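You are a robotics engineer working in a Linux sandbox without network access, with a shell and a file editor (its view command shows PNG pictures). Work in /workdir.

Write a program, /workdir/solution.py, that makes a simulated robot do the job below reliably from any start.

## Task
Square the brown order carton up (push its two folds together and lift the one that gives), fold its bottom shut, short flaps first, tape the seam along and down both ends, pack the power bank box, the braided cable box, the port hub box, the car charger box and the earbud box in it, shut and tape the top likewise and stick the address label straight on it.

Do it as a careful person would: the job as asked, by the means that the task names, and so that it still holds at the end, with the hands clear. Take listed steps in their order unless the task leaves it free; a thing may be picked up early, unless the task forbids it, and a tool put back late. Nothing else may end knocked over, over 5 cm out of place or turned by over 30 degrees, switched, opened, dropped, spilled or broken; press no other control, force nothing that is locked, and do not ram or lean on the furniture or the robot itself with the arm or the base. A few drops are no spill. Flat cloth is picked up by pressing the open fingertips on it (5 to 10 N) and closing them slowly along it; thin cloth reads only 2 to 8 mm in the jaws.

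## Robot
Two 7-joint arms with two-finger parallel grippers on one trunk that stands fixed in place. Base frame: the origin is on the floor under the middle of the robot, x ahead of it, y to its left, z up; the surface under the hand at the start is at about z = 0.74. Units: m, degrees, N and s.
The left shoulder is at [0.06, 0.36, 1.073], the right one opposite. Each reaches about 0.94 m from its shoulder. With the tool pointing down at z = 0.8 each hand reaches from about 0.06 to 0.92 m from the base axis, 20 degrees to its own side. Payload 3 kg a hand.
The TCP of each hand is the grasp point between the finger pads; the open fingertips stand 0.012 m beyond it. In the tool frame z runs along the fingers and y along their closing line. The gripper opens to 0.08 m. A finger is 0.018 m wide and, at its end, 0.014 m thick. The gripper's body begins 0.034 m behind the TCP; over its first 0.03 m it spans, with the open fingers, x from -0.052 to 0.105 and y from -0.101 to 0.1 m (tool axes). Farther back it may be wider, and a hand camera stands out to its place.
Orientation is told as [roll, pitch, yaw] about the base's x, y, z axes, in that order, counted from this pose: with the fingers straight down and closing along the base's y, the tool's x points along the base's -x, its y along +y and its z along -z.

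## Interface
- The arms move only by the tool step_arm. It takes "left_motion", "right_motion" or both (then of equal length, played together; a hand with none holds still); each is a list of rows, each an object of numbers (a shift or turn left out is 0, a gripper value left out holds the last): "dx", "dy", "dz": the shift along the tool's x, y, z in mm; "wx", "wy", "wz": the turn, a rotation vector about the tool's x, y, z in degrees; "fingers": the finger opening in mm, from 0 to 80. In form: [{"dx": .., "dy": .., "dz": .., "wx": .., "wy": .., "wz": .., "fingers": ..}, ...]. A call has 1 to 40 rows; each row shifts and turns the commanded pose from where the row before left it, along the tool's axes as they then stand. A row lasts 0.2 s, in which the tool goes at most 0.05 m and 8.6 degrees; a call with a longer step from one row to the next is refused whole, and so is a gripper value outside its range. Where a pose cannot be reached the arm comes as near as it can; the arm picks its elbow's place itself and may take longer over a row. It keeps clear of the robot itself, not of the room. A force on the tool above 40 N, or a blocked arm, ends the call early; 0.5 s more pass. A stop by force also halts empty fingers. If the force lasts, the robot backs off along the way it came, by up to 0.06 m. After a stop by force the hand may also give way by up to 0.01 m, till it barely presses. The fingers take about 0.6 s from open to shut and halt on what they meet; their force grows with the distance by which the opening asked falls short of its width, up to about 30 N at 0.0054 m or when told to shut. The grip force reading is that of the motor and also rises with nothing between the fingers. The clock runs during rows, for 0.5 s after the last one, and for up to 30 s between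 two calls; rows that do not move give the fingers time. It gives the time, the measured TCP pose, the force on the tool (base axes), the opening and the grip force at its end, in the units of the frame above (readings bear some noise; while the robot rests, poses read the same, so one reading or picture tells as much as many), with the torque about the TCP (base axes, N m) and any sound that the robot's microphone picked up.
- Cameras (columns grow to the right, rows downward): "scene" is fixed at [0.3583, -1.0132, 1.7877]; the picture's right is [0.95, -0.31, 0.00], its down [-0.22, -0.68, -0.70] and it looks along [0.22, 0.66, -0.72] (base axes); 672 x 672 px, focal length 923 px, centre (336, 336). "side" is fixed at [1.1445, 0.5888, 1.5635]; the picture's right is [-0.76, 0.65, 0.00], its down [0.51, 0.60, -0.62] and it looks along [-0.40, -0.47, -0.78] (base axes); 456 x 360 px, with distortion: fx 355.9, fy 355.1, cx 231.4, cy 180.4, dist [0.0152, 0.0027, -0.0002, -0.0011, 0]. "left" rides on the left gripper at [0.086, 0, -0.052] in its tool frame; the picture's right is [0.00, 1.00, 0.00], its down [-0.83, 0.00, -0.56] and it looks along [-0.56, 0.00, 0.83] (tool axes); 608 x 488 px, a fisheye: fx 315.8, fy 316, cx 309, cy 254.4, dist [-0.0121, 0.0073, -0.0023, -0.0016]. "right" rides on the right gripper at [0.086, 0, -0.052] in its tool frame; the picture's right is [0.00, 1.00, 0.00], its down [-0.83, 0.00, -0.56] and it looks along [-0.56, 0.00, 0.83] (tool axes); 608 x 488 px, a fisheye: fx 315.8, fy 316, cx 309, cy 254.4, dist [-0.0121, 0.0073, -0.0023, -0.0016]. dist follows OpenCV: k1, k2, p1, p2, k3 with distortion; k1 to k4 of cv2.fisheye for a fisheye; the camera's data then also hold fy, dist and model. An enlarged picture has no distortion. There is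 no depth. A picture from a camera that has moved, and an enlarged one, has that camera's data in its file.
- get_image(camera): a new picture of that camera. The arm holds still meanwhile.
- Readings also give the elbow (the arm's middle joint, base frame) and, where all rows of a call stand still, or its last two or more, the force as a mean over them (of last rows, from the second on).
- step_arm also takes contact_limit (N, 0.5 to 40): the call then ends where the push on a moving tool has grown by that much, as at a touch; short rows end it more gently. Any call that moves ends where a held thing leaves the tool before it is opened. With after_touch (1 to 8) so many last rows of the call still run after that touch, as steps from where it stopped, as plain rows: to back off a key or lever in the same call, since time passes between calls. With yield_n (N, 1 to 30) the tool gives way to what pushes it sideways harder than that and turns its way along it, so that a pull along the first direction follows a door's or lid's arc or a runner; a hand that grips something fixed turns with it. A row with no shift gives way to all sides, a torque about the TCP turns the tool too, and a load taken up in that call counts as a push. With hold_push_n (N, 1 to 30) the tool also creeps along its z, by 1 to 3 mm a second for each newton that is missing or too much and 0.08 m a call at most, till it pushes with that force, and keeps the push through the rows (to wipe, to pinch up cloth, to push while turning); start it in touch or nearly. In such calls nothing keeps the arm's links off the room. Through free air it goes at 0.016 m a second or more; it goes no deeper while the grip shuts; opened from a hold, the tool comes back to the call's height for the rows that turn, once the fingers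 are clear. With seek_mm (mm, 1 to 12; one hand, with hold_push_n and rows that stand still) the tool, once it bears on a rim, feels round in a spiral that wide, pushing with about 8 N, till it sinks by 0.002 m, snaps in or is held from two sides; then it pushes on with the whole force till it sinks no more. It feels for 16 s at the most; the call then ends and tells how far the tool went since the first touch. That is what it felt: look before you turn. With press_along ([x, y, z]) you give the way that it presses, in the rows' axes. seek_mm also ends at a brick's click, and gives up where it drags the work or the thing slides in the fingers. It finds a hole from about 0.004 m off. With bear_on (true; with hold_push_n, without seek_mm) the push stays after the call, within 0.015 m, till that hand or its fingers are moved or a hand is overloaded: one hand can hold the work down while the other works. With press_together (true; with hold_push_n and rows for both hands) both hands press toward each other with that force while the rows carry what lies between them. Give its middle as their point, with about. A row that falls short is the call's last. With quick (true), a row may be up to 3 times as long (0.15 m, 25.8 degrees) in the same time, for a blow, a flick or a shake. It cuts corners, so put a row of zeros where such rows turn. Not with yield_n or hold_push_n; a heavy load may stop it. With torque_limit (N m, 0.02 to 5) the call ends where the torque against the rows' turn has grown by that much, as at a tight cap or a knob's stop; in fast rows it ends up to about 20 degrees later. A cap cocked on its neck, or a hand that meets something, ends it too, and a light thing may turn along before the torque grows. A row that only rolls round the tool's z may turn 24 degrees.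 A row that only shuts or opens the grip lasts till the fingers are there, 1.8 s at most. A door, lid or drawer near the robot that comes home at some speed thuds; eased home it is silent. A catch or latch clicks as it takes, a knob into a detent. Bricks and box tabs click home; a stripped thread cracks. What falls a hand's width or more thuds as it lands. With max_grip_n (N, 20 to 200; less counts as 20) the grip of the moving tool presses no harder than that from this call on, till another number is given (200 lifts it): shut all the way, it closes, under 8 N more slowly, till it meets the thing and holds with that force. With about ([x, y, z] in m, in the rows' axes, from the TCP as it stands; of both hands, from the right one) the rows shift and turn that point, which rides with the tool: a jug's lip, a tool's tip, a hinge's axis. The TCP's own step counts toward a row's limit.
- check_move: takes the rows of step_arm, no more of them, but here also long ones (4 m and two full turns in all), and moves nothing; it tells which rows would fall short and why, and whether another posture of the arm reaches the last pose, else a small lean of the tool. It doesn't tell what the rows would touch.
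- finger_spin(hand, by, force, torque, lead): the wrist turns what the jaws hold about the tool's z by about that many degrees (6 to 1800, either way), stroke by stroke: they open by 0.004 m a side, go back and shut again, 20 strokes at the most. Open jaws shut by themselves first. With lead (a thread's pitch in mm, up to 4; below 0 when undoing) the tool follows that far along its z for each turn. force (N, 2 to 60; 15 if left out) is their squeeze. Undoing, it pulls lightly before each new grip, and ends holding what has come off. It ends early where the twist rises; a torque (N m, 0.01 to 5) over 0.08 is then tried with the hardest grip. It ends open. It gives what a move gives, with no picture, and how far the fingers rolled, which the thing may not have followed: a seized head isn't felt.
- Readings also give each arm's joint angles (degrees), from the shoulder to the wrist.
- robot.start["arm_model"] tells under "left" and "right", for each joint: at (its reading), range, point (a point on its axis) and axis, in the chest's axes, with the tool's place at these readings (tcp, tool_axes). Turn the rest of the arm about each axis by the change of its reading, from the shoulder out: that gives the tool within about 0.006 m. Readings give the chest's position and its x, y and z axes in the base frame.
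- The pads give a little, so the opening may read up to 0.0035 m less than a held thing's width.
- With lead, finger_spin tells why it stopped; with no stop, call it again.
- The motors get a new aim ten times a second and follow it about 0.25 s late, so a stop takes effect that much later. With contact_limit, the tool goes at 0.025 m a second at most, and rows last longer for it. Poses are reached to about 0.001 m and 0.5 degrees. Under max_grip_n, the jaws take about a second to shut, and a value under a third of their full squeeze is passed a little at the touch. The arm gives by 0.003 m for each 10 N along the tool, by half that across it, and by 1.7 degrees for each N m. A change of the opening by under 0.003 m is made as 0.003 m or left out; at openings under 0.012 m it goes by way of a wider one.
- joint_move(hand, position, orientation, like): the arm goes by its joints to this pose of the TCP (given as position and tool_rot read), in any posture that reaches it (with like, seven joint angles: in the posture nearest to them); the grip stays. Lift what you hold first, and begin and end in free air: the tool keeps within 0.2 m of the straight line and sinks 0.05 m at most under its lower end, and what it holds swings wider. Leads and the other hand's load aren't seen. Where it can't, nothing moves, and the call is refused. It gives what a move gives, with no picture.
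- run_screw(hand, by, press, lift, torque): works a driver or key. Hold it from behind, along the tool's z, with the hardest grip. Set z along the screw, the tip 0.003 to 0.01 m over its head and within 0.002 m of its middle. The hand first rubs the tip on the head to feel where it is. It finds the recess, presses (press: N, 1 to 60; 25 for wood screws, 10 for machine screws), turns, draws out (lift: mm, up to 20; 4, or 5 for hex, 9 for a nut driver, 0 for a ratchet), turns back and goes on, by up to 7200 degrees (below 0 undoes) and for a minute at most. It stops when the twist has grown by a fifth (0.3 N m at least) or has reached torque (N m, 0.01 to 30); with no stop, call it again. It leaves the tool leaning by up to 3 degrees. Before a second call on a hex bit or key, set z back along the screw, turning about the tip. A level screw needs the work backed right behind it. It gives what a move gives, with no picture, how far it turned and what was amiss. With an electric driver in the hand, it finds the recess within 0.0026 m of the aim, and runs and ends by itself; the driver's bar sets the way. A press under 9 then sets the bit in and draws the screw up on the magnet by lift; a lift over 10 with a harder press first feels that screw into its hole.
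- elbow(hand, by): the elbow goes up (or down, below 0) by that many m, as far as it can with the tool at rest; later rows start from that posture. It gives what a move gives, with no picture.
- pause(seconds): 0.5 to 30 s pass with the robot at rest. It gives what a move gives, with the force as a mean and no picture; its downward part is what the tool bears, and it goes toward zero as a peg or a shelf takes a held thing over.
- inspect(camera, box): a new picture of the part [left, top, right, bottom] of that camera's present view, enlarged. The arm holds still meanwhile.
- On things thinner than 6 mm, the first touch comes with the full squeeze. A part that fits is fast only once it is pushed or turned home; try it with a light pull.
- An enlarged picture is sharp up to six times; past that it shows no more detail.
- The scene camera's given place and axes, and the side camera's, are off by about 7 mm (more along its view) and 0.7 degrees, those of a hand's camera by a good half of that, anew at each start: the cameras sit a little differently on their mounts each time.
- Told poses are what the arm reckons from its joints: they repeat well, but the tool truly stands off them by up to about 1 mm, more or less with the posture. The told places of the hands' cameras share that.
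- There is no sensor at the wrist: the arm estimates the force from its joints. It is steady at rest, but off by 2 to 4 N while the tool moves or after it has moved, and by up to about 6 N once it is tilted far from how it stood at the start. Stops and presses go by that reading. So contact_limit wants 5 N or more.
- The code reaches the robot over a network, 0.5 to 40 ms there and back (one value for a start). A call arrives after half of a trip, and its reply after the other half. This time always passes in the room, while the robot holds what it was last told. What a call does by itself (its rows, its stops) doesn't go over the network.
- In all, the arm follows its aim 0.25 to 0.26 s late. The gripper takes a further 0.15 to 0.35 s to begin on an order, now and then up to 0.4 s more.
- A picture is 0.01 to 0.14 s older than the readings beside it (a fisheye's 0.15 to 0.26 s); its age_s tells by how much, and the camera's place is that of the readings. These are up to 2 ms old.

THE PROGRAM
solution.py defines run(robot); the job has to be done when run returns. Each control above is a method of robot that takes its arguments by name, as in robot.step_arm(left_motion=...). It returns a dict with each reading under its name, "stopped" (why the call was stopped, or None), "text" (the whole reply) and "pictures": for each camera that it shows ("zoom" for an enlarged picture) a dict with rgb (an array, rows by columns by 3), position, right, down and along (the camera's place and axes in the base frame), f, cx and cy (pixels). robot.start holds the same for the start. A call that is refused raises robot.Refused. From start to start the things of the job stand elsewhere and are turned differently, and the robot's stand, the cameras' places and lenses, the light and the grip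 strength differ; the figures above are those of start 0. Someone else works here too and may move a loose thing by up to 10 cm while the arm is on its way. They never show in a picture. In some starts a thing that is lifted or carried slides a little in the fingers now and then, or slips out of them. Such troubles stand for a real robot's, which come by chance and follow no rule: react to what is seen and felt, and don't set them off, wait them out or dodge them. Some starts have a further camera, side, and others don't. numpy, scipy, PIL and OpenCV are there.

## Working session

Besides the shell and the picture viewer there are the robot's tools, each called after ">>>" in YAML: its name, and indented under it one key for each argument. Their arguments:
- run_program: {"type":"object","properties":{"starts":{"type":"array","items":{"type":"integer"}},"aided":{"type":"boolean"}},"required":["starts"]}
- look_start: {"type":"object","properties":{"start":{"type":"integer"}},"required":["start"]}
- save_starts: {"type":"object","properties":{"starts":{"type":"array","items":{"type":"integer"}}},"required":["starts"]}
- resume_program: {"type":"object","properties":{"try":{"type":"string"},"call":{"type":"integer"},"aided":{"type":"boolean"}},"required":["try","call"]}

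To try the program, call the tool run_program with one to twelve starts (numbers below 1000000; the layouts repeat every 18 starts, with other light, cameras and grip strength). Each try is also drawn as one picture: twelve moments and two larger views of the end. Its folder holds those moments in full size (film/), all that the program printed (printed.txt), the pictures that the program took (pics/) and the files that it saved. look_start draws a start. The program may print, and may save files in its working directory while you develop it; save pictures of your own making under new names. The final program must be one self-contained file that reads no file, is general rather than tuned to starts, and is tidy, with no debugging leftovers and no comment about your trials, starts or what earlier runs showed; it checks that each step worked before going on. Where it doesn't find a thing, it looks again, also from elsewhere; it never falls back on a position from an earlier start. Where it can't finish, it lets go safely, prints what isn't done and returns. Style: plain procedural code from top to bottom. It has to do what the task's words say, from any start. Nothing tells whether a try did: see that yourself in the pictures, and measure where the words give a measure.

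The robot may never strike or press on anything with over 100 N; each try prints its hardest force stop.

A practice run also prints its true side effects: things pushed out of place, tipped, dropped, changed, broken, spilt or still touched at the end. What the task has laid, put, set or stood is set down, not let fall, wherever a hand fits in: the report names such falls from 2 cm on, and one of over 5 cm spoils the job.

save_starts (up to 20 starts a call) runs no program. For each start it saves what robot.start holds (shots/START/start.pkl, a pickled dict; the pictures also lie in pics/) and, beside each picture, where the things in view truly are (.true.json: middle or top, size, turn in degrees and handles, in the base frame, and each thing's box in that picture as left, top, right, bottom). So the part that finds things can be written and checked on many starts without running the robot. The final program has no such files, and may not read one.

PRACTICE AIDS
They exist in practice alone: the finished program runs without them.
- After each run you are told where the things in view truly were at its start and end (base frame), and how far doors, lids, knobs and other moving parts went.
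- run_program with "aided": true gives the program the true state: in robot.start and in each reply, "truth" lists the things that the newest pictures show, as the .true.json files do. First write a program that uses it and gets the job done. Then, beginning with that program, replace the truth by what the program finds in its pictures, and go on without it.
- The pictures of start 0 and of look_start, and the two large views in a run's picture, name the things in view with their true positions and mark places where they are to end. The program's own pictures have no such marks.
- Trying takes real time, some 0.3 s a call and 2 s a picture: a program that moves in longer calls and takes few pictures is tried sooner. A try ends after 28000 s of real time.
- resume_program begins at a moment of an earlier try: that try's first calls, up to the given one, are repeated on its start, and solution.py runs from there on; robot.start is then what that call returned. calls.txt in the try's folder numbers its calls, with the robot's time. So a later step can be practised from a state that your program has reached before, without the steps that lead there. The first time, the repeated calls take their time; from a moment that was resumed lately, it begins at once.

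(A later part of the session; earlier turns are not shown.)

```bash
cd /workdir; cat dev/proof.py | head -40; for s in 54 55 56 39 40 41 42 43 80 63 64 47; do echo "== $s"; grep -E 'FAILED|heard|passed its|left the tool' runs/110_start$s/log.txt | cut -c1-220; done
```

```text
# usage: proof.py out run...: per run, both taped ends of the bottom and of the top, and the label
import sys,glob,json,cv2,numpy as np
rows=[]
for run in sys.argv[2:]:
    P=[]
    for f in sorted(glob.glob(f'/workdir/runs/{run}/pics/*.png'),key=lambda f:int(f.split('/')[-1].split('_')[0])):
        h=f[:-4].split('_')[-1]
        if h in('left','right'): P.append((h,f,json.load(open(f[:-4]+'.json'))))
    ends=[i for i,(h,f,c) in enumerate(P) if h=='left' and c['position'][0]<.5 and abs(c['position'][1]-.13)<.06 and i+1<len(P) and P[i+1][2]['position'][0]>.8]
    bot=[i for i in ends if P[i][2]['position'][2]>1.06][-1:]; top=[i for i in ends if P[i][2]['position'][2]<=1.06][-1:]
    ims=[]
    for grp in(bot,top):
        for k in(0,1):
            ims.append(cv2.imread(P[grp[0]+k][1])[110:380,140:480] if grp else np.zeros((270,340,3),np.uint8))
    ims.append(cv2.imread([p for p in P if p[0]=='right'][-1][1])[50:380,100:515])
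    ims=[cv2.resize(np.uint8(255*(im/255.)**.7),(220,175),interpolation=cv2.INTER_AREA) for im in ims]
    row=np.hstack(ims); cv2.putText(row,run.split('_')[1],(2,12),0,.45,(0,255,255),1); rows.append(row)
cv2.imwrite(sys.argv[1],np.vstack(rows))
== 54
#156 roll:1040 t299 L(-0,2,18)w79.2 R(5,-6,-6)w24.4 [ 0.897 -0.191  1.03 ] q[19, 51, -22, 77, 140, 70, 87]  !['heard: rip']
#157 roll:1040 t302 L(1,0,17)w79.2 R(0,-4,-4)w21.8 [ 0.895 -0.189  1.071] q[20, 46, -22, 79, 138, 66, 96]  !['heard: rip, rip']
#170 roll:1040 t319 L(1,0,17)w79.2 R(2,-4,7)w21.8 [ 0.772 -0.111  1.12 ] q[34, 28, -28, 105, 138, 76, 48]  !['heard: rip']
#177 roll:1040 t334 L(-5,3,19)w79.5 R(1,-5,7)w21.8 [0.542 0.034 1.125] q[48, 2, -16, 136, 147, 67, 2]  !['heard: rip, rip, rip, rip, rip, rip']
#181 press:190 t346 L(-4,2,19)w79.5 R(-5,0,-5)w21.8 [0.4   0.123 0.979] q[61, 11, -13, 142, 155, 69, -68]  !['heard: rip']
#184 roll:1040 t350 L(1,-1,17)w79.5 R(-6,2,-2)w21.8 [0.402 0.121 0.959] q[60, 15, -12, 142, 155, 72, -69]  !['heard: rip']
#185 roll:1040 t352 L(1,-2,17)w79.5 R(-7,1,-3)w21.8 [0.403 0.122 0.941] q[60, 18, -12, 141, 156, 74, -69]  !['heard: rip']
#195 roll:1040 t362 L(1,-1,17)w79.5 R(-6,1,-2)w22.6 [0.472 0.077 1.034] q[51, 8, -12, 141, 151, 74, -26]  !['heard: snap']
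#539 roll:1040 t981 L(-2,2,19)w79.5 R(4,-6,-5)w23.7 [ 0.897 -0.186  0.925] q[14, 63, -16, 70, 142, 75, 79]  !['heard: rip']
#540 roll:1040 t982 L(-2,2,19)w79.5 R(5,-6,-5)w24.4 [ 0.897 -0.187  0.942] q[14, 61, -16, 72, 141, 73, 81]  !['heard: snap, rip']
#541 roll:1040 t986 L(-2,2,19)w79.5 R(-1,-4,-4)w21.8 [ 0.896 -0.185  0.985] q[15, 55, -16, 76, 139, 70, 90]  !['heard: rip, rip']
#554 roll:1040 t1002 L(-0,1,18)w79.5 R(2,-5,8)w21.8 [ 0.77  -0.112  1.035] q[27, 36, -21, 105, 139, 84, 42]  !['heard: rip']
#561 roll:1040 t1018 L(-5,2,18)w79.9 R(1,-3,8)w21.8 [0.534 0.025 1.04 ] q[41, 12, -13, 138, 145, 82, 0]  !['heard: rip, rip, rip, rip, rip']
#565 press:190 t1030 L(-4,2,19)w79.9 R(-4,-2,-4)w21.8 [0.386 0.109 0.894] q[56, 24, -10, 142, 151, 82, -71]  !['heard: rip']
#567 roll:1040 t1033 L(-3,1,19)w79.9 R(-5,-0,-3)w21.8 [0.388 0.109 0.871] q[57, 29, -11, 140, 151, 85, -71]  !['heard: rip']
#568 roll:1040 t1034 L(-1,0,18)w79.9 R(-7,1,-2)w21.8 [0.388 0.109 0.854] q[57, 32, -11, 139, 152, 87, -72]  !['heard: rip']
#574 roll:1040 t1042 L(-2,0,18)w79.9 R(-4,-2,-3)w22.2 [0.446 0.076 0.94 ] q[46, 22, -8, 141, 148, 89, -36]  !['heard: snap, rip']
#576 roll:1040 t1043 L(-1,0,18)w79.9 R(-6,-1,-2)w22.2 [0.458 0.068 0.949] q[45, 21, -8, 141, 147, 88, -30]  !['heard: snap']
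== 55
> 44 FAILED there is no room beside the folds
#169 roll:1040 t314 L(-2,2,18)w79.0 R(6,-5,-4)w24.3 [ 0.895 -0.192  1.03 ] q[16, 50, -17, 78, 138, 69, 84]  !['heard: rip']
#170 roll:1040 t318 L(-3,1,18)w79.0 R(0,0,-3)w22.0 [ 0.894 -0.191  1.072] q[16, 45, -16, 79, 136, 64, 94]  !['heard: rip, rip']
#182 roll:1040 t333 L(-1,0,17)w79.0 R(2,-2,6)w22.0 [ 0.77  -0.114  1.124] q[27, 26, -20, 105, 136, 75, 45]  !['heard: rip']
#188 roll:1040 t347 L(-3,4,19)w79.4 R(-0,-1,5)w22.0 [0.538 0.03  1.129] q[39, 1, -8, 137, 146, 68, 3]  !['heard: rip, rip, rip, rip, rip']
#192 press:190 t359 L(0,2,19)w79.4 R(-4,4,-3)w22.0 [0.393 0.12  0.981] q[52, 10, -3, 143, 153, 68, -70]  !['heard: rip']
#194 roll:1040 t362 L(3,0,18)w79.4 R(-6,4,-2)w22.0 [0.394 0.119 0.959] q[51, 14, -3, 143, 153, 71, -70]  !['heard: rip']
#195 roll:1040 t364 L(3,-0,18)w79.4 R(-7,2,-2)w22.0 [0.394 0.119 0.942] q[51, 16, -3, 142, 153, 74, -71]  !['heard: rip']
#205 roll:1040 t374 L(3,-0,18)w79.4 R(-7,3,-2)w22.4 [0.466 0.075 1.038] q[42, 7, -4, 142, 150, 75, -27]  !['heard: snap']
#555 roll:1040 t986 L(-2,2,18)w79.0 R(5,-4,-2)w23.9 [ 0.9   -0.191  0.925] q[14, 63, -17, 70, 142, 74, 79]  !['heard: rip']
#556 roll:1040 t988 L(-1,2,18)w79.0 R(5,-4,-4)w24.3 [ 0.9   -0.191  0.942] q[14, 61, -17, 71, 140, 73, 82]  !['heard: snap, rip']
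#557 roll:1040 t991 L(-1,2,17)w79.0 R(-1,-1,-3)w22.0 [ 0.898 -0.188  0.984] q[16, 55, -17, 75, 140, 69, 90]  !['heard: rip, rip']
#568 roll:1040 t1006 L(-0,1,17)w79.0 R(-0,-2,4)w22.0 [ 0.774 -0.114  1.036] q[26, 36, -20, 104, 139, 82, 42]  !['heard: rip']
#575 roll:1040 t1020 L(-3,2,18)w79.4 R(1,0,6)w22.0 [0.539 0.026 1.041] q[44, 12, -15, 138, 147, 80, 0]  !['heard: rip, rip, rip, rip, rip']
#579 press:190 t1033 L(-2,1,18)w79.4 R(-5,2,-4)w22.0 [0.393 0.115 0.894] q[58, 25, -11, 141, 154, 81, -71]  !['heard: rip']
#582 roll:1040 t1036 L(2,-1,18)w79.4 R(-8,5,-1)w22.0 [0.393 0.113 0.873] q[57, 28, -11, 140, 154, 84, -72]  !['heard: rip']
#583 roll:1040 t1038 L(2,-2,17)w79.4 R(-10,2,-2)w22.0 [0.394 0.113 0.856] q[57, 31, -10, 139, 154, 85, -72]  !['heard: rip']
#589 press:190 t1045 L(2,-1,18)w79.4 R(-5,1,-2)w22.0 [0.442 0.084 0.934] q[49, 22, -9, 141, 150, 87, -40]  !['heard: snap, rip']
#591 roll:1040 t1047 L(2,-1,18)w79.4 R(-2,2,-4)w22.4 [0.459 0.073 0.946] q[47, 21, -9, 141, 150, 86, -33]  !['heard: snap']
== 56
#153 roll:1040 t293 L(-2,2,19)w79.0 R(-1,-4,-8)w23.1 [ 0.895 -0.191  1.012] q[16, 53, -19, 77, 140, 72, 82]  !['heard: rip']
#154 roll:1040 t295 L(-4,2,19)w79.0 R(0,-4,-8)w23.5 [ 0.896 -0.192  1.03 ] q[16, 51, -18, 77, 139, 70, 84]  !['heard: rip']
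#155 roll:1040 t298 L(-3,1,18)w79.0 R(-6,-2,-9)w22.1 [ 0.894 -0.188  1.071] q[18, 46, -19, 79, 137, 66, 94]  !['heard: rip, rip']
#169 roll:1040 t315 L(-2,0,17)w79.2 R(-6,-3,2)w21.8 [ 0.769 -0.112  1.121] q[29, 27, -22, 106, 137, 77, 46]  !['heard: rip']
#175 roll:1040 t329 L(-3,3,19)w79.4 R(-4,-1,2)w21.8 [0.537 0.031 1.126] q[42, 1, -11, 137, 146, 70, 3]  !['heard: rip, rip, rip, rip, rip']
#181 press:190 t343 L(-0,2,18)w79.6 R(-10,1,-6)w21.8 [0.395 0.118 0.982] q[54, 10, -7, 143, 152, 69, -69]  !['heard: rip']
#184 roll:1040 t346 L(3,-1,18)w79.6 R(-12,5,-4)w21.8 [0.395 0.114 0.959] q[54, 14, -7, 143, 151, 73, -69]  !['heard: rip']
#185 roll:1040 t348 L(4,-2,18)w79.6 R(-13,4,-4)w21.8 [0.395 0.114 0.942] q[53, 16, -7, 143, 152, 75, -70]  !['heard: rip']
#193 roll:1040 t357 L(4,-1,18)w79.6 R(-12,3,-7)w22.3 [0.464 0.072 1.035] q[45, 8, -7, 143, 149, 77, -27]  !['heard: snap']
#413 take_box:1337 t741 L(-1,0,2)w6.1 [0.659 0.372 0.832] q[-21, 28, 17, 126, -19, 12, -179]  !['row 4 (left hand): the held thing left the tool']
> 413 FAILED a move fell short (stopped in row 4 (left hand): the held thing left the tool; the commanded pose is now the measured one)
#578 roll:1040 t1028 L(-3,2,19)w79.4 R(-0,-7,-8)w23.1 [ 0.898 -0.194  0.926] q[14, 63, -17, 70, 141, 75, 79]  !['heard: rip, snap, rip']
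#579 roll:1040 t1030 L(-4,3,19)w79.4 R(-1,-6,-9)w23.9 [ 0.898 -0.194  0.943] q[14, 61, -16, 72, 140, 74, 81]  !['heard: rip']
#580 roll:1040 t1033 L(-3,1,18)w79.6 R(-6,-4,-8)w22.1 [ 0.895 -0.191  0.985] q[15, 54, -17, 76, 139, 70, 90]  !['heard: rip, rip']
#593 roll:1040 t1050 L(-3,2,18)w79.6 R(-5,-2,1)w21.8 [ 0.77  -0.117  1.032] q[27, 36, -21, 105, 139, 84, 42]  !['heard: rip']
#600 roll:1040 t1064 L(-4,3,18)w79.8 R(-5,-2,-0)w21.8 [0.536 0.022 1.038] q[42, 12, -13, 139, 146, 82, 0]  !['heard: rip, rip, rip, rip, rip']
#606 press:190 t1078 L(-2,2,18)w79.8 R(-11,0,-6)w21.8 [0.391 0.107 0.894] q[57, 24, -11, 142, 152, 82, -71]  !['heard: rip']
#607 roll:1040 t1080 L(1,-0,17)w79.8 R(-13,3,-4)w21.8 [0.393 0.106 0.872] q[56, 28, -10, 140, 152, 85, -71]  !['heard: rip']
#608 roll:1040 t1082 L(2,-0,17)w79.8 R(-12,4,-4)w21.8 [0.393 0.106 0.855] q[57, 32, -11, 139, 152, 87, -72]  !['heard: rip']
#614 roll:1040 t1088 L(1,0,18)w79.8 R(-10,3,-7)w22.1 [0.45  0.072 0.94 ] q[46, 22, -9, 141, 148, 88, -35]  !['heard: snap, rip']
#616 roll:1040 t1090 L(2,-0,17)w79.8 R(-15,2,-6)w22.3 [0.463 0.065 0.948] q[45, 22, -9, 141, 148, 89, -30]  !['heard: snap']
== 39
#148 roll:1040 t292 L(-2,-0,17)w79.4 R(-2,-8,-7)w24.0 [ 0.894 -0.192  1.029] q[19, 51, -23, 79, 143, 71, 86]  !['heard: rip']
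#149 roll:1040 t295 L(-1,-1,17)w79.4 R(-7,-4,-5)w22.1 [ 0.894 -0.19   1.071] q[21, 46, -23, 80, 141, 67, 95]  !['heard: rip, rip']
#160 roll:1040 t310 L(0,-1,16)w79.4 R(-4,-6,6)w21.8 [ 0.769 -0.114  1.125] q[34, 28, -29, 106, 139, 79, 48]  !['heard: rip']
#166 roll:1040 t324 L(-4,2,19)w79.7 R(-4,-7,4)w21.8 [0.534 0.027 1.13 ] q[48, 1, -18, 138, 145, 71, 3]  !['heard: rip, rip, rip, rip, rip']
#171 press:190 t338 L(-3,1,19)w79.7 R(-11,-2,-6)w21.8 [0.387 0.114 0.981] q[61, 10, -14, 144, 150, 70, -67]  !['heard: rip']
#173 roll:1040 t340 L(1,-2,17)w79.7 R(-11,-1,-3)w21.8 [0.39  0.115 0.959] q[60, 14, -13, 143, 151, 74, -68]  !['heard: rip']
#174 roll:1040 t342 L(2,-2,17)w79.7 R(-12,-1,-3)w22.1 [0.391 0.114 0.942] q[60, 17, -13, 143, 151, 76, -68]  !['heard: rip']
#181 roll:1040 t350 L(2,-2,18)w79.7 R(-9,-2,-4)w22.4 [0.456 0.075 1.034] q[52, 8, -13, 143, 148, 78, -29]  !['heard: snap']
#361 take_box:1337 t667 R(-2,-0,0)w9.0 [ 0.792 -0.302  0.903] q[-11, 38, 18, 94, -13, 34, -183]  !['row 9 (right hand): the held thing left the tool']
> 361 FAILED a move fell short (stopped in row 9 (right hand): the held thing left the tool; the commanded pose is now the measured one)
#408 lay_box:1357 t731 R(0,0,1)w5.8 [ 0.687 -0.123  0.97 ] q[12, 31, 14, 89, -22, 68, -55]  !['heard: thud', 'row 6 (right hand): the held thing left the tool']
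> 408 FAILED a move fell short (stopped in row 6 (right hand): the held thing left the tool; the commanded pose is now the measured one)
#433 drag:608 t758 R(-2,1,4)w0.0 [ 0.759 -0.247  0.804] q[1, 48, 8, 86, -9, 45, -75]  !['row 5 (right hand): passed its limit at 40 N ']
> 450 FAILED the port hub box was not found
> 481 FAILED the port hub box was not found
#612 take_box:1337 t1020 L(0,-1,-2)w0.0 [0.648 0.309 0.874] q[-19, 22, 22, 127, -33, 19, -139]  !['row 6 (left hand): the held thing left the tool']
> 612 FAILED a move fell short (stopped in row 6 (left hand): the held thing left the tool; the commanded pose is now the measured one)
#755 roll:1040 t1296 L(-0,2,18)w79.4 R(-1,-8,-6)w23.4 [ 0.92  -0.162  0.926] q[14, 72, -19, 54, 140, 73, 86]  !['heard: rip, snap, rip']
#756 roll:1040 t1298 L(-0,2,18)w79.4 R(0,-6,-7)w24.0 [ 0.92  -0.162  0.943] q[14, 70, -18, 56, 139, 72, 88]  !['heard: rip']
#757 roll:1040 t1301 L(-0,2,18)w79.4 R(-7,-3,-5)w21.8 [ 0.919 -0.16   0.985] q[15, 63, -17, 62, 137, 69, 96]  !['heard: rip, rip']
#769 roll:1040 t1317 L(0,1,18)w79.4 R(-4,-5,5)w21.8 [ 0.787 -0.097  1.034] q[25, 40, -20, 97, 135, 85, 45]  !['heard: rip']
#776 roll:1040 t1332 L(-5,1,19)w79.4 R(-3,-7,3)w21.8 [0.541 0.02  1.039] q[41, 14, -14, 136, 140, 84, 3]  !['heard: rip, rip, rip, rip, rip']
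#780 press:190 t1344 L(-4,0,20)w79.4 R(-8,-4,-5)w21.8 [0.387 0.094 0.894] q[54, 24, -11, 143, 144, 84, -70]  !['heard: rip']
#783 roll:1040 t1348 L(0,-2,19)w79.4 R(-12,-1,-3)w22.1 [0.388 0.091 0.872] q[55, 28, -13, 141, 143, 88, -70]  !['heard: rip']
#784 roll:1040 t1349 L(1,-2,18)w79.4 R(-11,-2,-3)w22.1 [0.389 0.091 0.854] q[54, 32, -12, 140, 144, 89, -71]  !['heard: rip, snap, rip']
#791 roll:1040 t1357 L(0,-2,19)w79.4 R(-9,-3,-7)w22.4 [0.457 0.058 0.945] q[45, 22, -12, 141, 140, 91, -30]  !['heard: snap']
== 40
#142 roll:1040 t284 L(-5,1,17)w79.5 R(7,-7,-5)w23.8 [ 0.898 -0.188  1.03 ] q[17, 51, -19, 77, 140, 69, 85]  !['heard: rip']
#143 roll:1040 t288 L(-5,-1,16)w79.5 R(0,-6,-3)w22.1 [ 0.896 -0.185  1.071] q[19, 46, -19, 78, 139, 65, 94]  !['heard: rip, rip']
#156 roll:1040 t305 L(-4,-1,15)w79.5 R(2,-5,6)w21.8 [ 0.771 -0.11   1.124] q[30, 27, -23, 105, 138, 76, 46]  !['heard: rip']
#163 roll:1040 t319 L(-6,4,15)w79.9 R(3,-6,6)w21.8 [0.538 0.034 1.129] q[42, 1, -12, 136, 146, 69, 3]  !['heard: rip, rip, rip, rip, rip']
#169 press:190 t334 L(-6,3,16)w79.9 R(-4,-1,-3)w21.8 [0.393 0.122 0.981] q[55, 11, -7, 143, 152, 69, -68]  !['heard: rip']
#171 roll:1040 t337 L(-0,-1,14)w79.9 R(-9,2,-0)w21.8 [0.396 0.122 0.959] q[54, 15, -7, 142, 152, 73, -69]  !['heard: rip']
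#172 roll:1040 t338 L(1,-1,14)w79.9 R(-7,3,0)w21.8 [0.396 0.122 0.941] q[54, 17, -7, 141, 152, 75, -70]  !['heard: rip']
#180 roll:1040 t347 L(0,-0,14)w79.9 R(-5,-0,-4)w22.4 [0.466 0.078 1.038] q[45, 8, -7, 142, 149, 76, -26]  !['heard: snap']
#523 roll:1040 t960 L(-3,2,13)w79.2 R(8,-8,-3)w23.8 [ 0.9   -0.186  0.925] q[16, 64, -19, 69, 143, 75, 80]  !['heard: rip']
#524 roll:1040 t962 L(-3,1,14)w79.2 R(9,-8,-4)w24.4 [ 0.901 -0.186  0.944] q[16, 62, -19, 70, 142, 74, 83]  !['heard: snap, rip']
#525 roll:1040 t965 L(-2,1,13)w79.2 R(2,-1,-3)w22.1 [ 0.899 -0.184  0.984] q[16, 55, -18, 74, 140, 69, 91]  !['heard: rip, rip']
#537 roll:1040 t981 L(-3,1,14)w79.2 R(5,-5,4)w21.8 [ 0.773 -0.111  1.036] q[29, 37, -23, 104, 140, 84, 43]  !['heard: rip']
#544 roll:1040 t997 L(-6,4,16)w79.9 R(0,-5,4)w21.8 [0.536 0.026 1.041] q[46, 12, -17, 138, 146, 82, 0]  !['heard: rip, rip, rip, rip, rip']
#548 press:190 t1009 L(-5,4,17)w79.9 R(-4,-1,-2)w21.8 [0.388 0.111 0.894] q[60, 25, -14, 142, 152, 83, -70]  !['heard: rip']
#550 roll:1040 t1012 L(-2,2,15)w79.9 R(-5,0,0)w21.8 [0.39  0.111 0.872] q[61, 29, -14, 140, 153, 85, -70]  !['heard: rip']
#551 roll:1040 t1014 L(-2,2,15)w79.9 R(-6,-0,0)w21.8 [0.39  0.11  0.855] q[60, 32, -14, 139, 154, 87, -70]  !['heard: rip']
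#557 roll:1040 t1021 L(-2,2,16)w79.9 R(-5,-0,-3)w22.1 [0.448 0.076 0.941] q[52, 22, -13, 141, 149, 88, -34]  !['heard: snap, rip']
#559 roll:1040 t1023 L(-2,2,16)w79.9 R(-6,-1,-3)w22.1 [0.461 0.069 0.95 ] q[50, 22, -13, 141, 148, 88, -29]  !['heard: snap']
== 41
#155 roll:1040 t302 L(-4,4,18)w78.9 R(1,-2,-3)w25.7 [ 0.904 -0.186  1.031] q[10, 51, -8, 74, 133, 64, 89]  !['heard: rip']
#156 roll:1040 t305 L(-2,2,18)w79.2 R(-5,-0,-4)w22.1 [ 0.902 -0.183  1.072] q[10, 46, -7, 75, 131, 60, 98]  !['heard: rip, rip']
#167 roll:1040 t320 L(-1,1,17)w79.2 R(-3,-2,8)w21.8 [ 0.775 -0.11   1.125] q[18, 26, -10, 103, 133, 74, 45]  !['heard: rip']
#174 roll:1040 t336 L(-4,2,18)w79.9 R(-3,-2,6)w21.8 [0.537 0.028 1.13 ] q[29, 1, 0, 137, 143, 70, 4]  !['heard: rip, rip, rip, rip, rip']
#180 press:190 t350 L(-2,1,18)w79.9 R(-10,3,-2)w21.8 [0.389 0.113 0.981] q[37, 10, 8, 144, 148, 69, -70]  !['heard: rip']
#182 roll:1040 t353 L(2,-2,17)w79.9 R(-12,4,-2)w22.1 [0.393 0.113 0.959] q[40, 14, 5, 143, 148, 71, -71]  !['heard: rip']
#183 roll:1040 t354 L(3,-3,16)w79.9 R(-13,2,-0)w22.1 [0.394 0.113 0.943] q[39, 16, 5, 142, 148, 73, -72]  !['heard: rip']
< truncated lines 135-146 >
...9 R(-10,3,-1)w22.8 [0.468 0.07  0.952] q[48, 22, -12, 140, 148, 88, -29]  !['heard: snap']
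== 42
#163 roll:1040 t311 L(-4,-1,23)w79.5 R(7,-7,-5)w23.8 [ 0.893 -0.19   1.03 ] q[19, 51, -22, 79, 142, 71, 84]  !['heard: rip']
#164 roll:1040 t314 L(-2,-1,23)w79.5 R(1,-2,-3)w21.8 [ 0.891 -0.187  1.071] q[20, 45, -21, 81, 140, 66, 94]  !['heard: rip, rip']
#176 roll:1040 t331 L(-0,-3,21)w79.5 R(1,-3,7)w21.8 [ 0.768 -0.11   1.121] q[33, 27, -26, 106, 139, 78, 46]  !['heard: rip']
#182 roll:1040 t345 L(-2,-3,19)w80.1 R(0,-1,4)w21.8 [0.537 0.034 1.126] q[46, 1, -15, 137, 147, 69, 3]  !['heard: rip, rip, rip, rip, rip']
#187 press:190 t358 L(-0,-4,19)w80.1 R(-5,2,-3)w21.8 [0.395 0.122 0.98 ] q[59, 11, -11, 142, 152, 69, -68]  !['heard: rip']
#189 roll:1040 t362 L(2,-6,18)w80.1 R(-8,2,-4)w21.8 [0.396 0.12  0.942] q[58, 17, -10, 142, 153, 75, -69]  !['heard: rip']
#197 roll:1040 t371 L(2,-6,18)w80.1 R(-7,3,-3)w22.1 [0.464 0.079 1.035] q[49, 9, -11, 142, 149, 77, -26]  !['heard: snap']
#469 lay_box:1357 t828 L(-1,-2,1)w4.2 [0.673 0.216 0.969] q[16, 22, 0, 102, -17, 60, -63]  !['heard: thud', 'row 4 (left hand): the held thing left the tool']
> 469 FAILED a move fell short (stopped in row 4 (left hand): the held thing left the tool; the commanded pose is now the measured one)
#609 roll:1040 t1064 L(-3,-2,20)w79.5 R(9,-6,-4)w23.2 [ 0.898 -0.188  0.927] q[14, 63, -16, 70, 141, 74, 78]  !['heard: rip, snap, rip']
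#610 roll:1040 t1066 L(-4,-1,21)w79.5 R(8,-5,-5)w24.1 [ 0.897 -0.187  0.943] q[14, 61, -16, 72, 141, 73, 81]  !['heard: rip']
#611 roll:1040 t1069 L(-3,-1,20)w79.5 R(1,-1,-5)w22.1 [ 0.896 -0.184  0.985] q[15, 54, -16, 76, 139, 69, 90]  !['heard: rip']
#624 roll:1040 t1086 L(-2,-2,20)w79.5 R(3,-2,8)w21.8 [ 0.771 -0.11   1.032] q[27, 36, -20, 105, 139, 83, 41]  !['heard: rip']
#631 roll:1040 t1101 L(-6,-1,19)w79.5 R(-1,-2,7)w21.8 [0.536 0.027 1.036] q[41, 13, -12, 138, 146, 82, 0]  !['heard: rip, rip, rip, rip, rip']
#635 press:190 t1112 L(-5,-2,19)w79.5 R(-5,-1,-4)w21.8 [0.392 0.111 0.892] q[58, 25, -11, 141, 152, 82, -71]  !['heard: rip']
#639 roll:1040 t1117 L(1,-6,17)w79.5 R(-10,2,-4)w21.8 [0.394 0.109 0.872] q[57, 29, -11, 140, 152, 85, -71]  !['heard: rip']
#640 roll:1040 t1118 L(1,-6,17)w79.5 R(-9,2,-2)w21.8 [0.394 0.109 0.855] q[56, 32, -10, 139, 152, 86, -72]  !['heard: rip']
#645 roll:1040 t1125 L(1,-6,17)w79.5 R(-3,-1,-5)w21.8 [0.45  0.076 0.938] q[48, 23, -10, 141, 148, 88, -35]  !['heard: snap, rip']
#647 roll:1040 t1127 L(1,-5,17)w79.5 R(-7,0,-5)w22.1 [0.462 0.069 0.948] q[46, 22, -10, 140, 147, 88, -29]  !['heard: snap']
== 43
#154 roll:1040 t302 L(-4,4,17)w79.6 R(5,-7,-6)w23.5 [ 0.899 -0.186  1.03 ] q[16, 51, -17, 76, 139, 68, 84]  !['heard: rip']
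#155 roll:1040 t305 L(-2,3,15)w79.6 R(-1,-2,-4)w22.0 [ 0.898 -0.182  1.071] q[16, 46, -15, 77, 137, 64, 93]  !['heard: rip, rip']
#165 roll:1040 t320 L(-1,2,15)w79.9 R(1,-3,7)w22.0 [ 0.774 -0.107  1.126] q[26, 27, -18, 104, 136, 75, 46]  !['heard: rip']
#171 roll:1040 t334 L(-4,2,19)w80.1 R(1,-2,8)w22.0 [0.537 0.035 1.13 ] q[40, 1, -9, 136, 145, 70, 3]  !['heard: rip, rip, rip, rip, rip']
#176 press:190 t347 L(-2,2,19)w80.1 R(-3,1,-4)w22.0 [0.391 0.122 0.981] q[52, 11, -4, 143, 151, 69, -68]  !['heard: rip']
#177 roll:1040 t350 L(-1,0,19)w80.1 R(-5,3,-2)w22.0 [0.393 0.124 0.96 ] q[52, 14, -4, 142, 151, 72, -70]  !['heard: rip']
#178 roll:1040 t351 L(1,-1,19)w80.1 R(-7,5,-1)w22.0 [0.393 0.123 0.942] q[51, 17, -4, 141, 151, 74, -70]  !['heard: rip']
#185 roll:1040 t360 L(0,-1,20)w80.1 R(-3,2,-3)w22.0 [0.459 0.084 1.034] q[43, 9, -4, 142, 149, 76, -29]  !['heard: snap']
> 362 FAILED the right hand met nothing where it should press
#577 roll:1040 t1032 L(-2,3,19)w79.6 R(6,-6,-4)w23.1 [ 0.901 -0.191  0.925] q[15, 64, -18, 69, 143, 75, 79]  !['heard: rip']
#578 roll:1040 t1034 L(-1,2,18)w79.6 R(5,-5,-5)w24.0 [ 0.901 -0.19   0.943] q[15, 61, -18, 71, 142, 73, 82]  !['heard: snap, rip']
#579 roll:1040 t1037 L(-0,2,18)w79.6 R(-1,-2,-4)w22.0 [ 0.899 -0.188  0.984] q[15, 55, -16, 75, 140, 69, 90]  !['heard: rip, rip']
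#591 roll:1040 t1053 L(-0,2,18)w79.6 R(1,-5,10)w22.0 [ 0.774 -0.114  1.035] q[27, 37, -22, 104, 140, 84, 42]  !['heard: rip']
#598 roll:1040 t1068 L(-5,3,21)w79.9 R(0,-3,8)w22.0 [0.54  0.025 1.04 ] q[42, 13, -14, 138, 146, 82, 0]  !['heard: rip, rip, rip, rip, rip']
#601 press:190 t1080 L(-4,3,21)w79.9 R(-4,2,-1)w22.0 [0.391 0.112 0.893] q[60, 25, -13, 141, 153, 82, -71]  !['heard: rip']
#605 roll:1040 t1084 L(1,0,19)w79.9 R(-8,4,-1)w22.0 [0.394 0.112 0.872] q[59, 29, -12, 140, 153, 85, -70]  !['heard: rip']
#606 roll:1040 t1086 L(1,-0,19)w79.9 R(-8,4,-1)w22.0 [0.394 0.112 0.856] q[58, 32, -12, 138, 153, 86, -71]  !['heard: rip']
#613 roll:1040 t1094 L(1,0,20)w79.9 R(-6,2,-1)w22.0 [0.452 0.077 0.94 ] q[49, 23, -11, 141, 149, 88, -35]  !['heard: snap, rip']
#615 roll:1040 t1096 L(2,-0,19)w79.9 R(-10,2,-1)w22.2 [0.464 0.07  0.95 ] q[48, 22, -11, 140, 149, 89, -29]  !['heard: snap']
== 80
#170 roll:1040 t309 L(-4,2,18)w79.5 R(6,-4,-5)w23.4 [ 0.897 -0.185  1.029] q[15, 51, -16, 76, 137, 69, 84]  !['heard: rip']
#171 roll:1040 t313 L(-3,1,18)w79.5 R(-1,-0,-5)w21.9 [ 0.896 -0.181  1.071] q[15, 46, -15, 77, 135, 63, 94]  !['heard: rip, rip']
#183 roll:1040 t328 L(-2,1,18)w79.8 R(0,-2,2)w21.9 [ 0.771 -0.108  1.123] q[26, 27, -19, 105, 135, 75, 46]  !['heard: rip']
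#189 roll:1040 t343 L(-4,4,21)w79.8 R(2,0,2)w21.9 [0.534 0.031 1.128] q[38, 1, -8, 137, 145, 69, 4]  !['heard: rip, rip, rip, rip, rip']
#194 press:190 t356 L(-3,3,21)w79.8 R(-4,1,-4)w21.9 [0.387 0.118 0.98 ] q[51, 10, -3, 144, 151, 69, -69]  !['heard: rip']
#197 roll:1040 t360 L(1,-1,20)w79.8 R(-7,5,-2)w21.9 [0.389 0.117 0.96 ] q[51, 13, -3, 143, 151, 72, -70]  !['heard: rip']
#198 roll:1040 t362 L(2,-1,20)w79.8 R(-7,3,-4)w21.9 [0.39  0.116 0.942] q[50, 16, -3, 143, 151, 74, -71]  !['heard: rip']
#205 roll:1040 t370 L(2,-1,20)w79.8 R(-6,4,-5)w21.9 [0.458 0.076 1.038] q[42, 7, -4, 143, 148, 75, -26]  !['heard: snap']
#544 roll:1040 t969 L(-2,2,17)w79.5 R(10,-4,-6)w23.1 [ 0.902 -0.187  0.925] q[15, 64, -18, 68, 142, 74, 79]  !['heard: rip, snap, rip']
#545 roll:1040 t971 L(-2,2,17)w79.5 R(8,-5,-5)w23.4 [ 0.902 -0.187  0.943] q[15, 62, -17, 70, 141, 73, 81]  !['heard: rip']
#546 roll:1040 t974 L(-2,2,17)w79.5 R(-0,-0,-5)w21.9 [ 0.9   -0.184  0.984] q[16, 56, -18, 74, 140, 69, 90]  !['heard: rip, rip']
#558 roll:1040 t990 L(-1,2,17)w79.8 R(0,-2,4)w21.9 [ 0.775 -0.11   1.035] q[28, 37, -22, 104, 139, 83, 42]  !['heard: rip']
#566 roll:1040 t1005 L(-6,2,19)w79.8 R(2,-1,4)w21.9 [0.54  0.029 1.04 ] q[43, 13, -14, 137, 146, 81, 0]  !['heard: rip, rip, rip, rip, rip']
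#569 press:190 t1017 L(-5,1,19)w79.8 R(-6,2,-4)w21.9 [0.391 0.115 0.891] q[59, 25, -12, 141, 153, 82, -71]  !['heard: rip']
#573 roll:1040 t1021 L(-0,-1,18)w79.8 R(-7,3,-4)w21.9 [0.393 0.116 0.872] q[60, 29, -13, 139, 154, 84, -71]  !['heard: rip']
#574 roll:1040 t1023 L(0,-2,18)w79.8 R(-9,4,-4)w21.9 [0.394 0.116 0.855] q[59, 32, -12, 138, 154, 86, -71]  !['heard: rip']
#580 roll:1040 t1030 L(-2,0,19)w79.8 R(-5,2,-6)w21.9 [0.45  0.082 0.941] q[50, 22, -11, 141, 150, 88, -35]  !['heard: snap, rip']
#582 roll:1040 t1032 L(0,-1,18)w79.8 R(-7,3,-4)w21.9 [0.463 0.075 0.95 ] q[48, 22, -11, 140, 149, 88, -29]  !['heard: snap']
== 63
#141 roll:1040 t280 L(-3,3,18)w79.4 R(3,-5,-2)w23.9 [ 0.9   -0.188  1.03 ] q[13, 51, -13, 75, 136, 68, 83]  !['heard: rip']
#142 roll:1040 t284 L(-2,3,18)w79.4 R(-3,-2,-0)w22.0 [ 0.898 -0.185  1.072] q[13, 46, -12, 77, 133, 63, 93]  !['heard: rip, rip, rip']
#155 roll:1040 t300 L(-0,1,17)w79.4 R(-2,-3,7)w22.0 [ 0.773 -0.111  1.126] q[22, 26, -15, 104, 134, 74, 45]  !['heard: rip']
#162 roll:1040 t314 L(-4,1,19)w79.4 R(-3,-3,5)w22.0 [0.536 0.03  1.131] q[34, 0, -3, 137, 144, 68, 4]  !['heard: rip, rip, rip, rip, rip']
#167 press:190 t328 L(-3,1,18)w79.4 R(-6,-0,-1)w22.0 [0.389 0.117 0.982] q[42, 10, 5, 143, 151, 68, -70]  !['heard: rip']
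#170 roll:1040 t332 L(2,-2,17)w79.4 R(-12,1,0)w22.0 [0.392 0.115 0.96 ] q[45, 13, 1, 143, 150, 72, -71]  !['heard: rip']
#171 roll:1040 t334 L(2,-2,17)w79.4 R(-11,2,2)w22.0 [0.392 0.116 0.943] q[45, 16, 1, 142, 150, 74, -72]  !['heard: rip']
#179 roll:1040 t342 L(2,-1,17)w79.4 R(-10,1,-1)w22.4 [0.46  0.076 1.036] q[37, 7, 0, 142, 147, 75, -29]  !['heard: snap']
#530 roll:1040 t958 L(-4,3,17)w79.4 R(3,-5,1)w23.2 [ 0.899 -0.194  0.925] q[14, 63, -16, 70, 141, 73, 78]  !['heard: rip']
#531 roll:1040 t960 L(-5,3,17)w79.4 R(2,-5,-2)w23.9 [ 0.899 -0.194  0.942] q[14, 60, -16, 72, 140, 72, 80]  !['heard: snap, rip']
#532 roll:1040 t963 L(-4,3,17)w79.4 R(-3,-2,0)w22.0 [ 0.898 -0.191  0.984] q[15, 54, -16, 76, 140, 68, 89]  !['heard: rip, rip']
#544 roll:1040 t978 L(-3,2,16)w79.4 R(-2,-3,7)w22.0 [ 0.775 -0.113  1.035] q[27, 36, -21, 104, 140, 81, 41]  !['heard: rip']
#552 roll:1040 t994 L(-6,2,16)w79.4 R(-4,-4,8)w22.0 [0.542 0.034 1.04 ] q[43, 13, -12, 137, 149, 78, -1]  !['heard: rip, rip, rip, rip, rip']
#558 press:190 t1008 L(-5,2,16)w79.4 R(-9,0,-1)w22.0 [0.399 0.125 0.894] q[58, 25, -10, 139, 156, 79, -72]  !['heard: rip']
#559 roll:1040 t1010 L(-2,-1,15)w79.4 R(-10,3,1)w22.0 [0.4   0.123 0.872] q[58, 30, -11, 138, 156, 83, -71]  !['heard: rip']
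#560 roll:1040 t1012 L(-2,-1,15)w79.4 R(-12,2,-0)w22.0 [0.4   0.123 0.855] q[58, 33, -10, 137, 156, 85, -72]  !['heard: rip']
#565 roll:1040 t1018 L(-2,-0,16)w79.4 R(-10,-1,-1)w22.0 [0.456 0.088 0.942] q[47, 22, -8, 140, 153, 85, -36]  !['heard: snap, rip']
#566 roll:1040 t1020 L(-3,0,16)w79.4 R(-9,-1,-0)w22.0 [0.462 0.083 0.947] q[47, 22, -8, 139, 152, 85, -34]  !['heard: snap, rip, snap, rip, snap, rip, snap, rip']
#567 roll:1040 t1020 L(-2,-0,16)w79.4 R(-11,1,1)w22.0 [0.468 0.079 0.952] q[46, 21, -8, 139, 152, 85, -31]  !['heard: snap']
#573 put_gun_down:990 t1044 R(1,-1,3)w0.0 [ 0.666 -0.455  0.974] q[35, 25, -37, 110, -38, 57, -64]  !['row 3 (right hand): the held thing left the tool']
> 573 FAILED a move fell short (stopped in row 3 (right hand): the held thing left the tool; the commanded pose is now the measured one)
== 64
#151 roll:1040 t301 L(-4,3,20)w78.7 R(10,-5,-5)w27.9 [ 0.902 -0.191  1.03 ] q[18, 51, -20, 76, 140, 67, 95]  !['heard: rip, rip']
#152 roll:1040 t304 L(-4,3,20)w79.0 R(1,-1,-4)w22.9 [ 0.9   -0.186  1.072] q[20, 46, -21, 78, 138, 62, 106]  !['heard: rip']
#159 press:190 t316 L(-3,2,19)w79.0 R(0,-2,1)w22.0 [ 0.824 -0.141  1.128] q[28, 36, -27, 93, 137, 78, 54]  !['heard: rip']
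#163 roll:1040 t320 L(-2,2,19)w79.0 R(4,-3,11)w22.0 [ 0.777 -0.112  1.128] q[33, 28, -27, 104, 138, 77, 48]  !['heard: rip']
#169 roll:1040 t334 L(-4,1,17)w80.0 R(3,-2,10)w22.0 [0.542 0.032 1.133] q[46, 1, -16, 136, 145, 69, 3]  !['heard: rip, rip, rip, rip, rip, rip']
#173 press:190 t347 L(-3,0,17)w80.0 R(-4,1,-1)w22.0 [0.392 0.122 0.98 ] q[59, 11, -11, 143, 152, 70, -68]  !['heard: rip']
#176 roll:1040 t351 L(1,-3,16)w80.0 R(-6,4,-2)w22.6 [0.397 0.12  0.961] q[58, 14, -11, 142, 152, 73, -68]  !['heard: rip']
#185 roll:1040 t361 L(0,-2,16)w80.0 R(-0,1,-4)w23.2 [0.458 0.082 1.031] q[50, 8, -11, 142, 148, 76, -32]  !['heard: snap']
#581 roll:1040 t1058 L(-1,1,23)w78.7 R(5,-5,-4)w27.6 [ 0.904 -0.184  0.926] q[13, 63, -14, 68, 139, 70, 89]  !['heard: rip']
#582 roll:1040 t1059 L(-2,2,24)w78.7 R(7,-4,-4)w28.2 [ 0.904 -0.184  0.943] q[13, 61, -14, 70, 139, 69, 91]  !['heard: snap, rip']
#583 roll:1040 t1063 L(-1,1,23)w79.0 R(-0,-1,-4)w22.6 [ 0.902 -0.181  0.984] q[14, 55, -14, 73, 137, 66, 100]  !['heard: rip']
#603 roll:1040 t1095 L(-8,-1,25)w79.7 R(5,-2,-3)w22.0 [0.536 0.022 1.039] q[39, 13, -11, 138, 144, 83, 0]  !['heard: snap']
> 603 FAILED the tape did not run along the seam
#679 roll:1040 t1212 L(-3,1,22)w79.0 R(7,-5,-4)w27.0 [ 0.863 -0.186  0.925] q[13, 52, -9, 87, 148, 68, 75]  !['heard: rip']
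#680 roll:1040 t1214 L(-3,1,22)w79.0 R(7,-5,-4)w27.9 [ 0.864 -0.186  0.943] q[13, 50, -9, 88, 148, 66, 77]  !['heard: snap, rip']
#682 roll:1040 t1220 L(-2,0,22)w79.0 R(2,-1,-3)w22.0 [ 0.861 -0.182  0.985] q[15, 47, -12, 89, 145, 71, 63]  !['heard: rip']
#691 roll:1040 t1232 L(-1,-0,21)w79.0 R(2,-1,4)w22.0 [ 0.749 -0.091  1.039] q[25, 30, -13, 112, 147, 76, 32]  !['heard: rip']
#698 roll:1040 t1247 L(-7,4,20)w79.7 R(1,-3,5)w22.0 [0.536 0.083 1.043] q[42, 14, -3, 133, 163, 74, -8]  !['heard: rip, rip, rip, rip, rip']
#700 roll:1040 t1258 L(-6,3,20)w79.7 R(1,-2,-2)w22.0 [0.401 0.194 0.894] q[29, 33, 25, 128, 164, 68, -89]  !['heard: rip']
#704 roll:1040 t1263 L(-3,1,18)w79.7 R(-5,4,-1)w22.0 [0.402 0.192 0.873] q[29, 36, 23, 127, 161, 70, -89]  !['heard: rip']
#705 roll:1040 t1265 L(-2,1,18)w79.7 R(-4,3,-2)w22.0 [0.403 0.192 0.856] q[29, 39, 23, 126, 160, 72, -90]  !['heard: rip']
#715 roll:1040 t1275 L(-3,1,18)w79.7 R(-2,2,-3)w22.9 [0.469 0.138 0.952] q[14, 29, 30, 132, 157, 75, -49]  !['heard: snap']
== 47
#149 roll:1040 t294 L(-1,2,20)w78.9 R(6,-3,-6)w24.0 [ 0.898 -0.19   1.029] q[13, 50, -13, 76, 137, 68, 83]  !['heard: rip']
#150 roll:1040 t297 L(-1,2,20)w78.9 R(2,2,-5)w21.9 [ 0.897 -0.187  1.071] q[14, 46, -14, 78, 135, 64, 93]  !['heard: rip, rip']
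#161 roll:1040 t312 L(0,1,19)w78.9 R(2,0,6)w21.9 [ 0.773 -0.112  1.125] q[24, 26, -17, 105, 135, 75, 45]  !['heard: rip']
#167 roll:1040 t326 L(-6,3,18)w79.5 R(3,1,6)w21.9 [0.538 0.03  1.13 ] q[36, 1, -6, 136, 145, 69, 3]  !['heard: rip, rip, rip, rip, rip']
#171 press:190 t338 L(-5,3,19)w79.5 R(-1,2,-4)w21.9 [0.391 0.117 0.981] q[49, 10, -1, 143, 151, 69, -69]  !['heard: rip']
#175 roll:1040 t342 L(0,0,17)w79.5 R(-3,3,-3)w21.9 [0.393 0.116 0.959] q[48, 14, -1, 143, 151, 72, -70]  !['heard: rip']
#176 roll:1040 t344 L(1,-1,17)w79.5 R(-4,4,-3)w21.9 [0.394 0.116 0.942] q[48, 17, -1, 142, 151, 74, -71]  !['heard: rip']
#184 roll:1040 t353 L(1,0,17)w79.5 R(-5,4,-4)w22.5 [0.464 0.073 1.039] q[39, 8, -2, 142, 147, 76, -27]  !['heard: snap']
#529 roll:1040 t966 L(-2,0,21)w78.9 R(6,-0,-5)w23.7 [ 0.902 -0.188  0.925] q[18, 65, -24, 68, 143, 74, 84]  !['heard: rip']
#530 roll:1040 t968 L(-3,1,21)w78.9 R(5,-3,-4)w24.6 [ 0.901 -0.188  0.943] q[18, 63, -24, 70, 141, 74, 87]  !['heard: snap, rip']
#531 roll:1040 t972 L(-2,0,21)w78.9 R(1,2,-5)w21.9 [ 0.9   -0.186  0.984] q[20, 57, -24, 74, 140, 71, 96]  !['heard: rip, rip']
#543 roll:1040 t988 L(-1,-0,20)w78.9 R(4,-0,7)w21.9 [ 0.776 -0.112  1.036] q[34, 37, -30, 104, 140, 82, 46]  !['heard: rip']
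#550 roll:1040 t1002 L(-8,2,19)w79.2 R(3,-0,6)w21.9 [0.541 0.027 1.042] q[54, 11, -24, 137, 148, 76, 1]  !['heard: rip, rip, rip, rip, rip']
#554 press:190 t1015 L(-6,1,18)w79.2 R(-3,2,-4)w21.9 [0.393 0.115 0.895] q[70, 25, -20, 142, 161, 81, -69]  !['heard: rip']
#557 roll:1040 t1018 L(-1,-1,18)w79.2 R(-6,3,-2)w21.9 [0.395 0.115 0.872] q[69, 29, -19, 140, 161, 84, -68]  !['heard: rip']
#558 roll:1040 t1020 L(-0,-2,17)w79.2 R(-6,4,-3)w21.9 [0.396 0.115 0.855] q[68, 33, -19, 139, 161, 86, -68]  !['heard: rip']
#564 roll:1040 t1027 L(-1,-1,18)w79.2 R(-1,2,-4)w22.2 [0.454 0.08  0.94 ] q[57, 21, -17, 141, 155, 84, -33]  !['heard: snap, rip']
#566 roll:1040 t1029 L(-1,-1,18)w79.2 R(-3,5,-3)w22.5 [0.467 0.072 0.95 ] q[58, 21, -19, 141, 154, 84, -27]  !['heard: snap']
```

```bash
cd /workdir && python3 dev/proof.py v/a.png 110_start54 110_start55 110_start56 110_start39 110_start40 110_start41 && python3 dev/proof.py v/b.png 110_start42 110_start43 110_start80 110_start63 110_start64 110_start47
```

```text
(no output)
```

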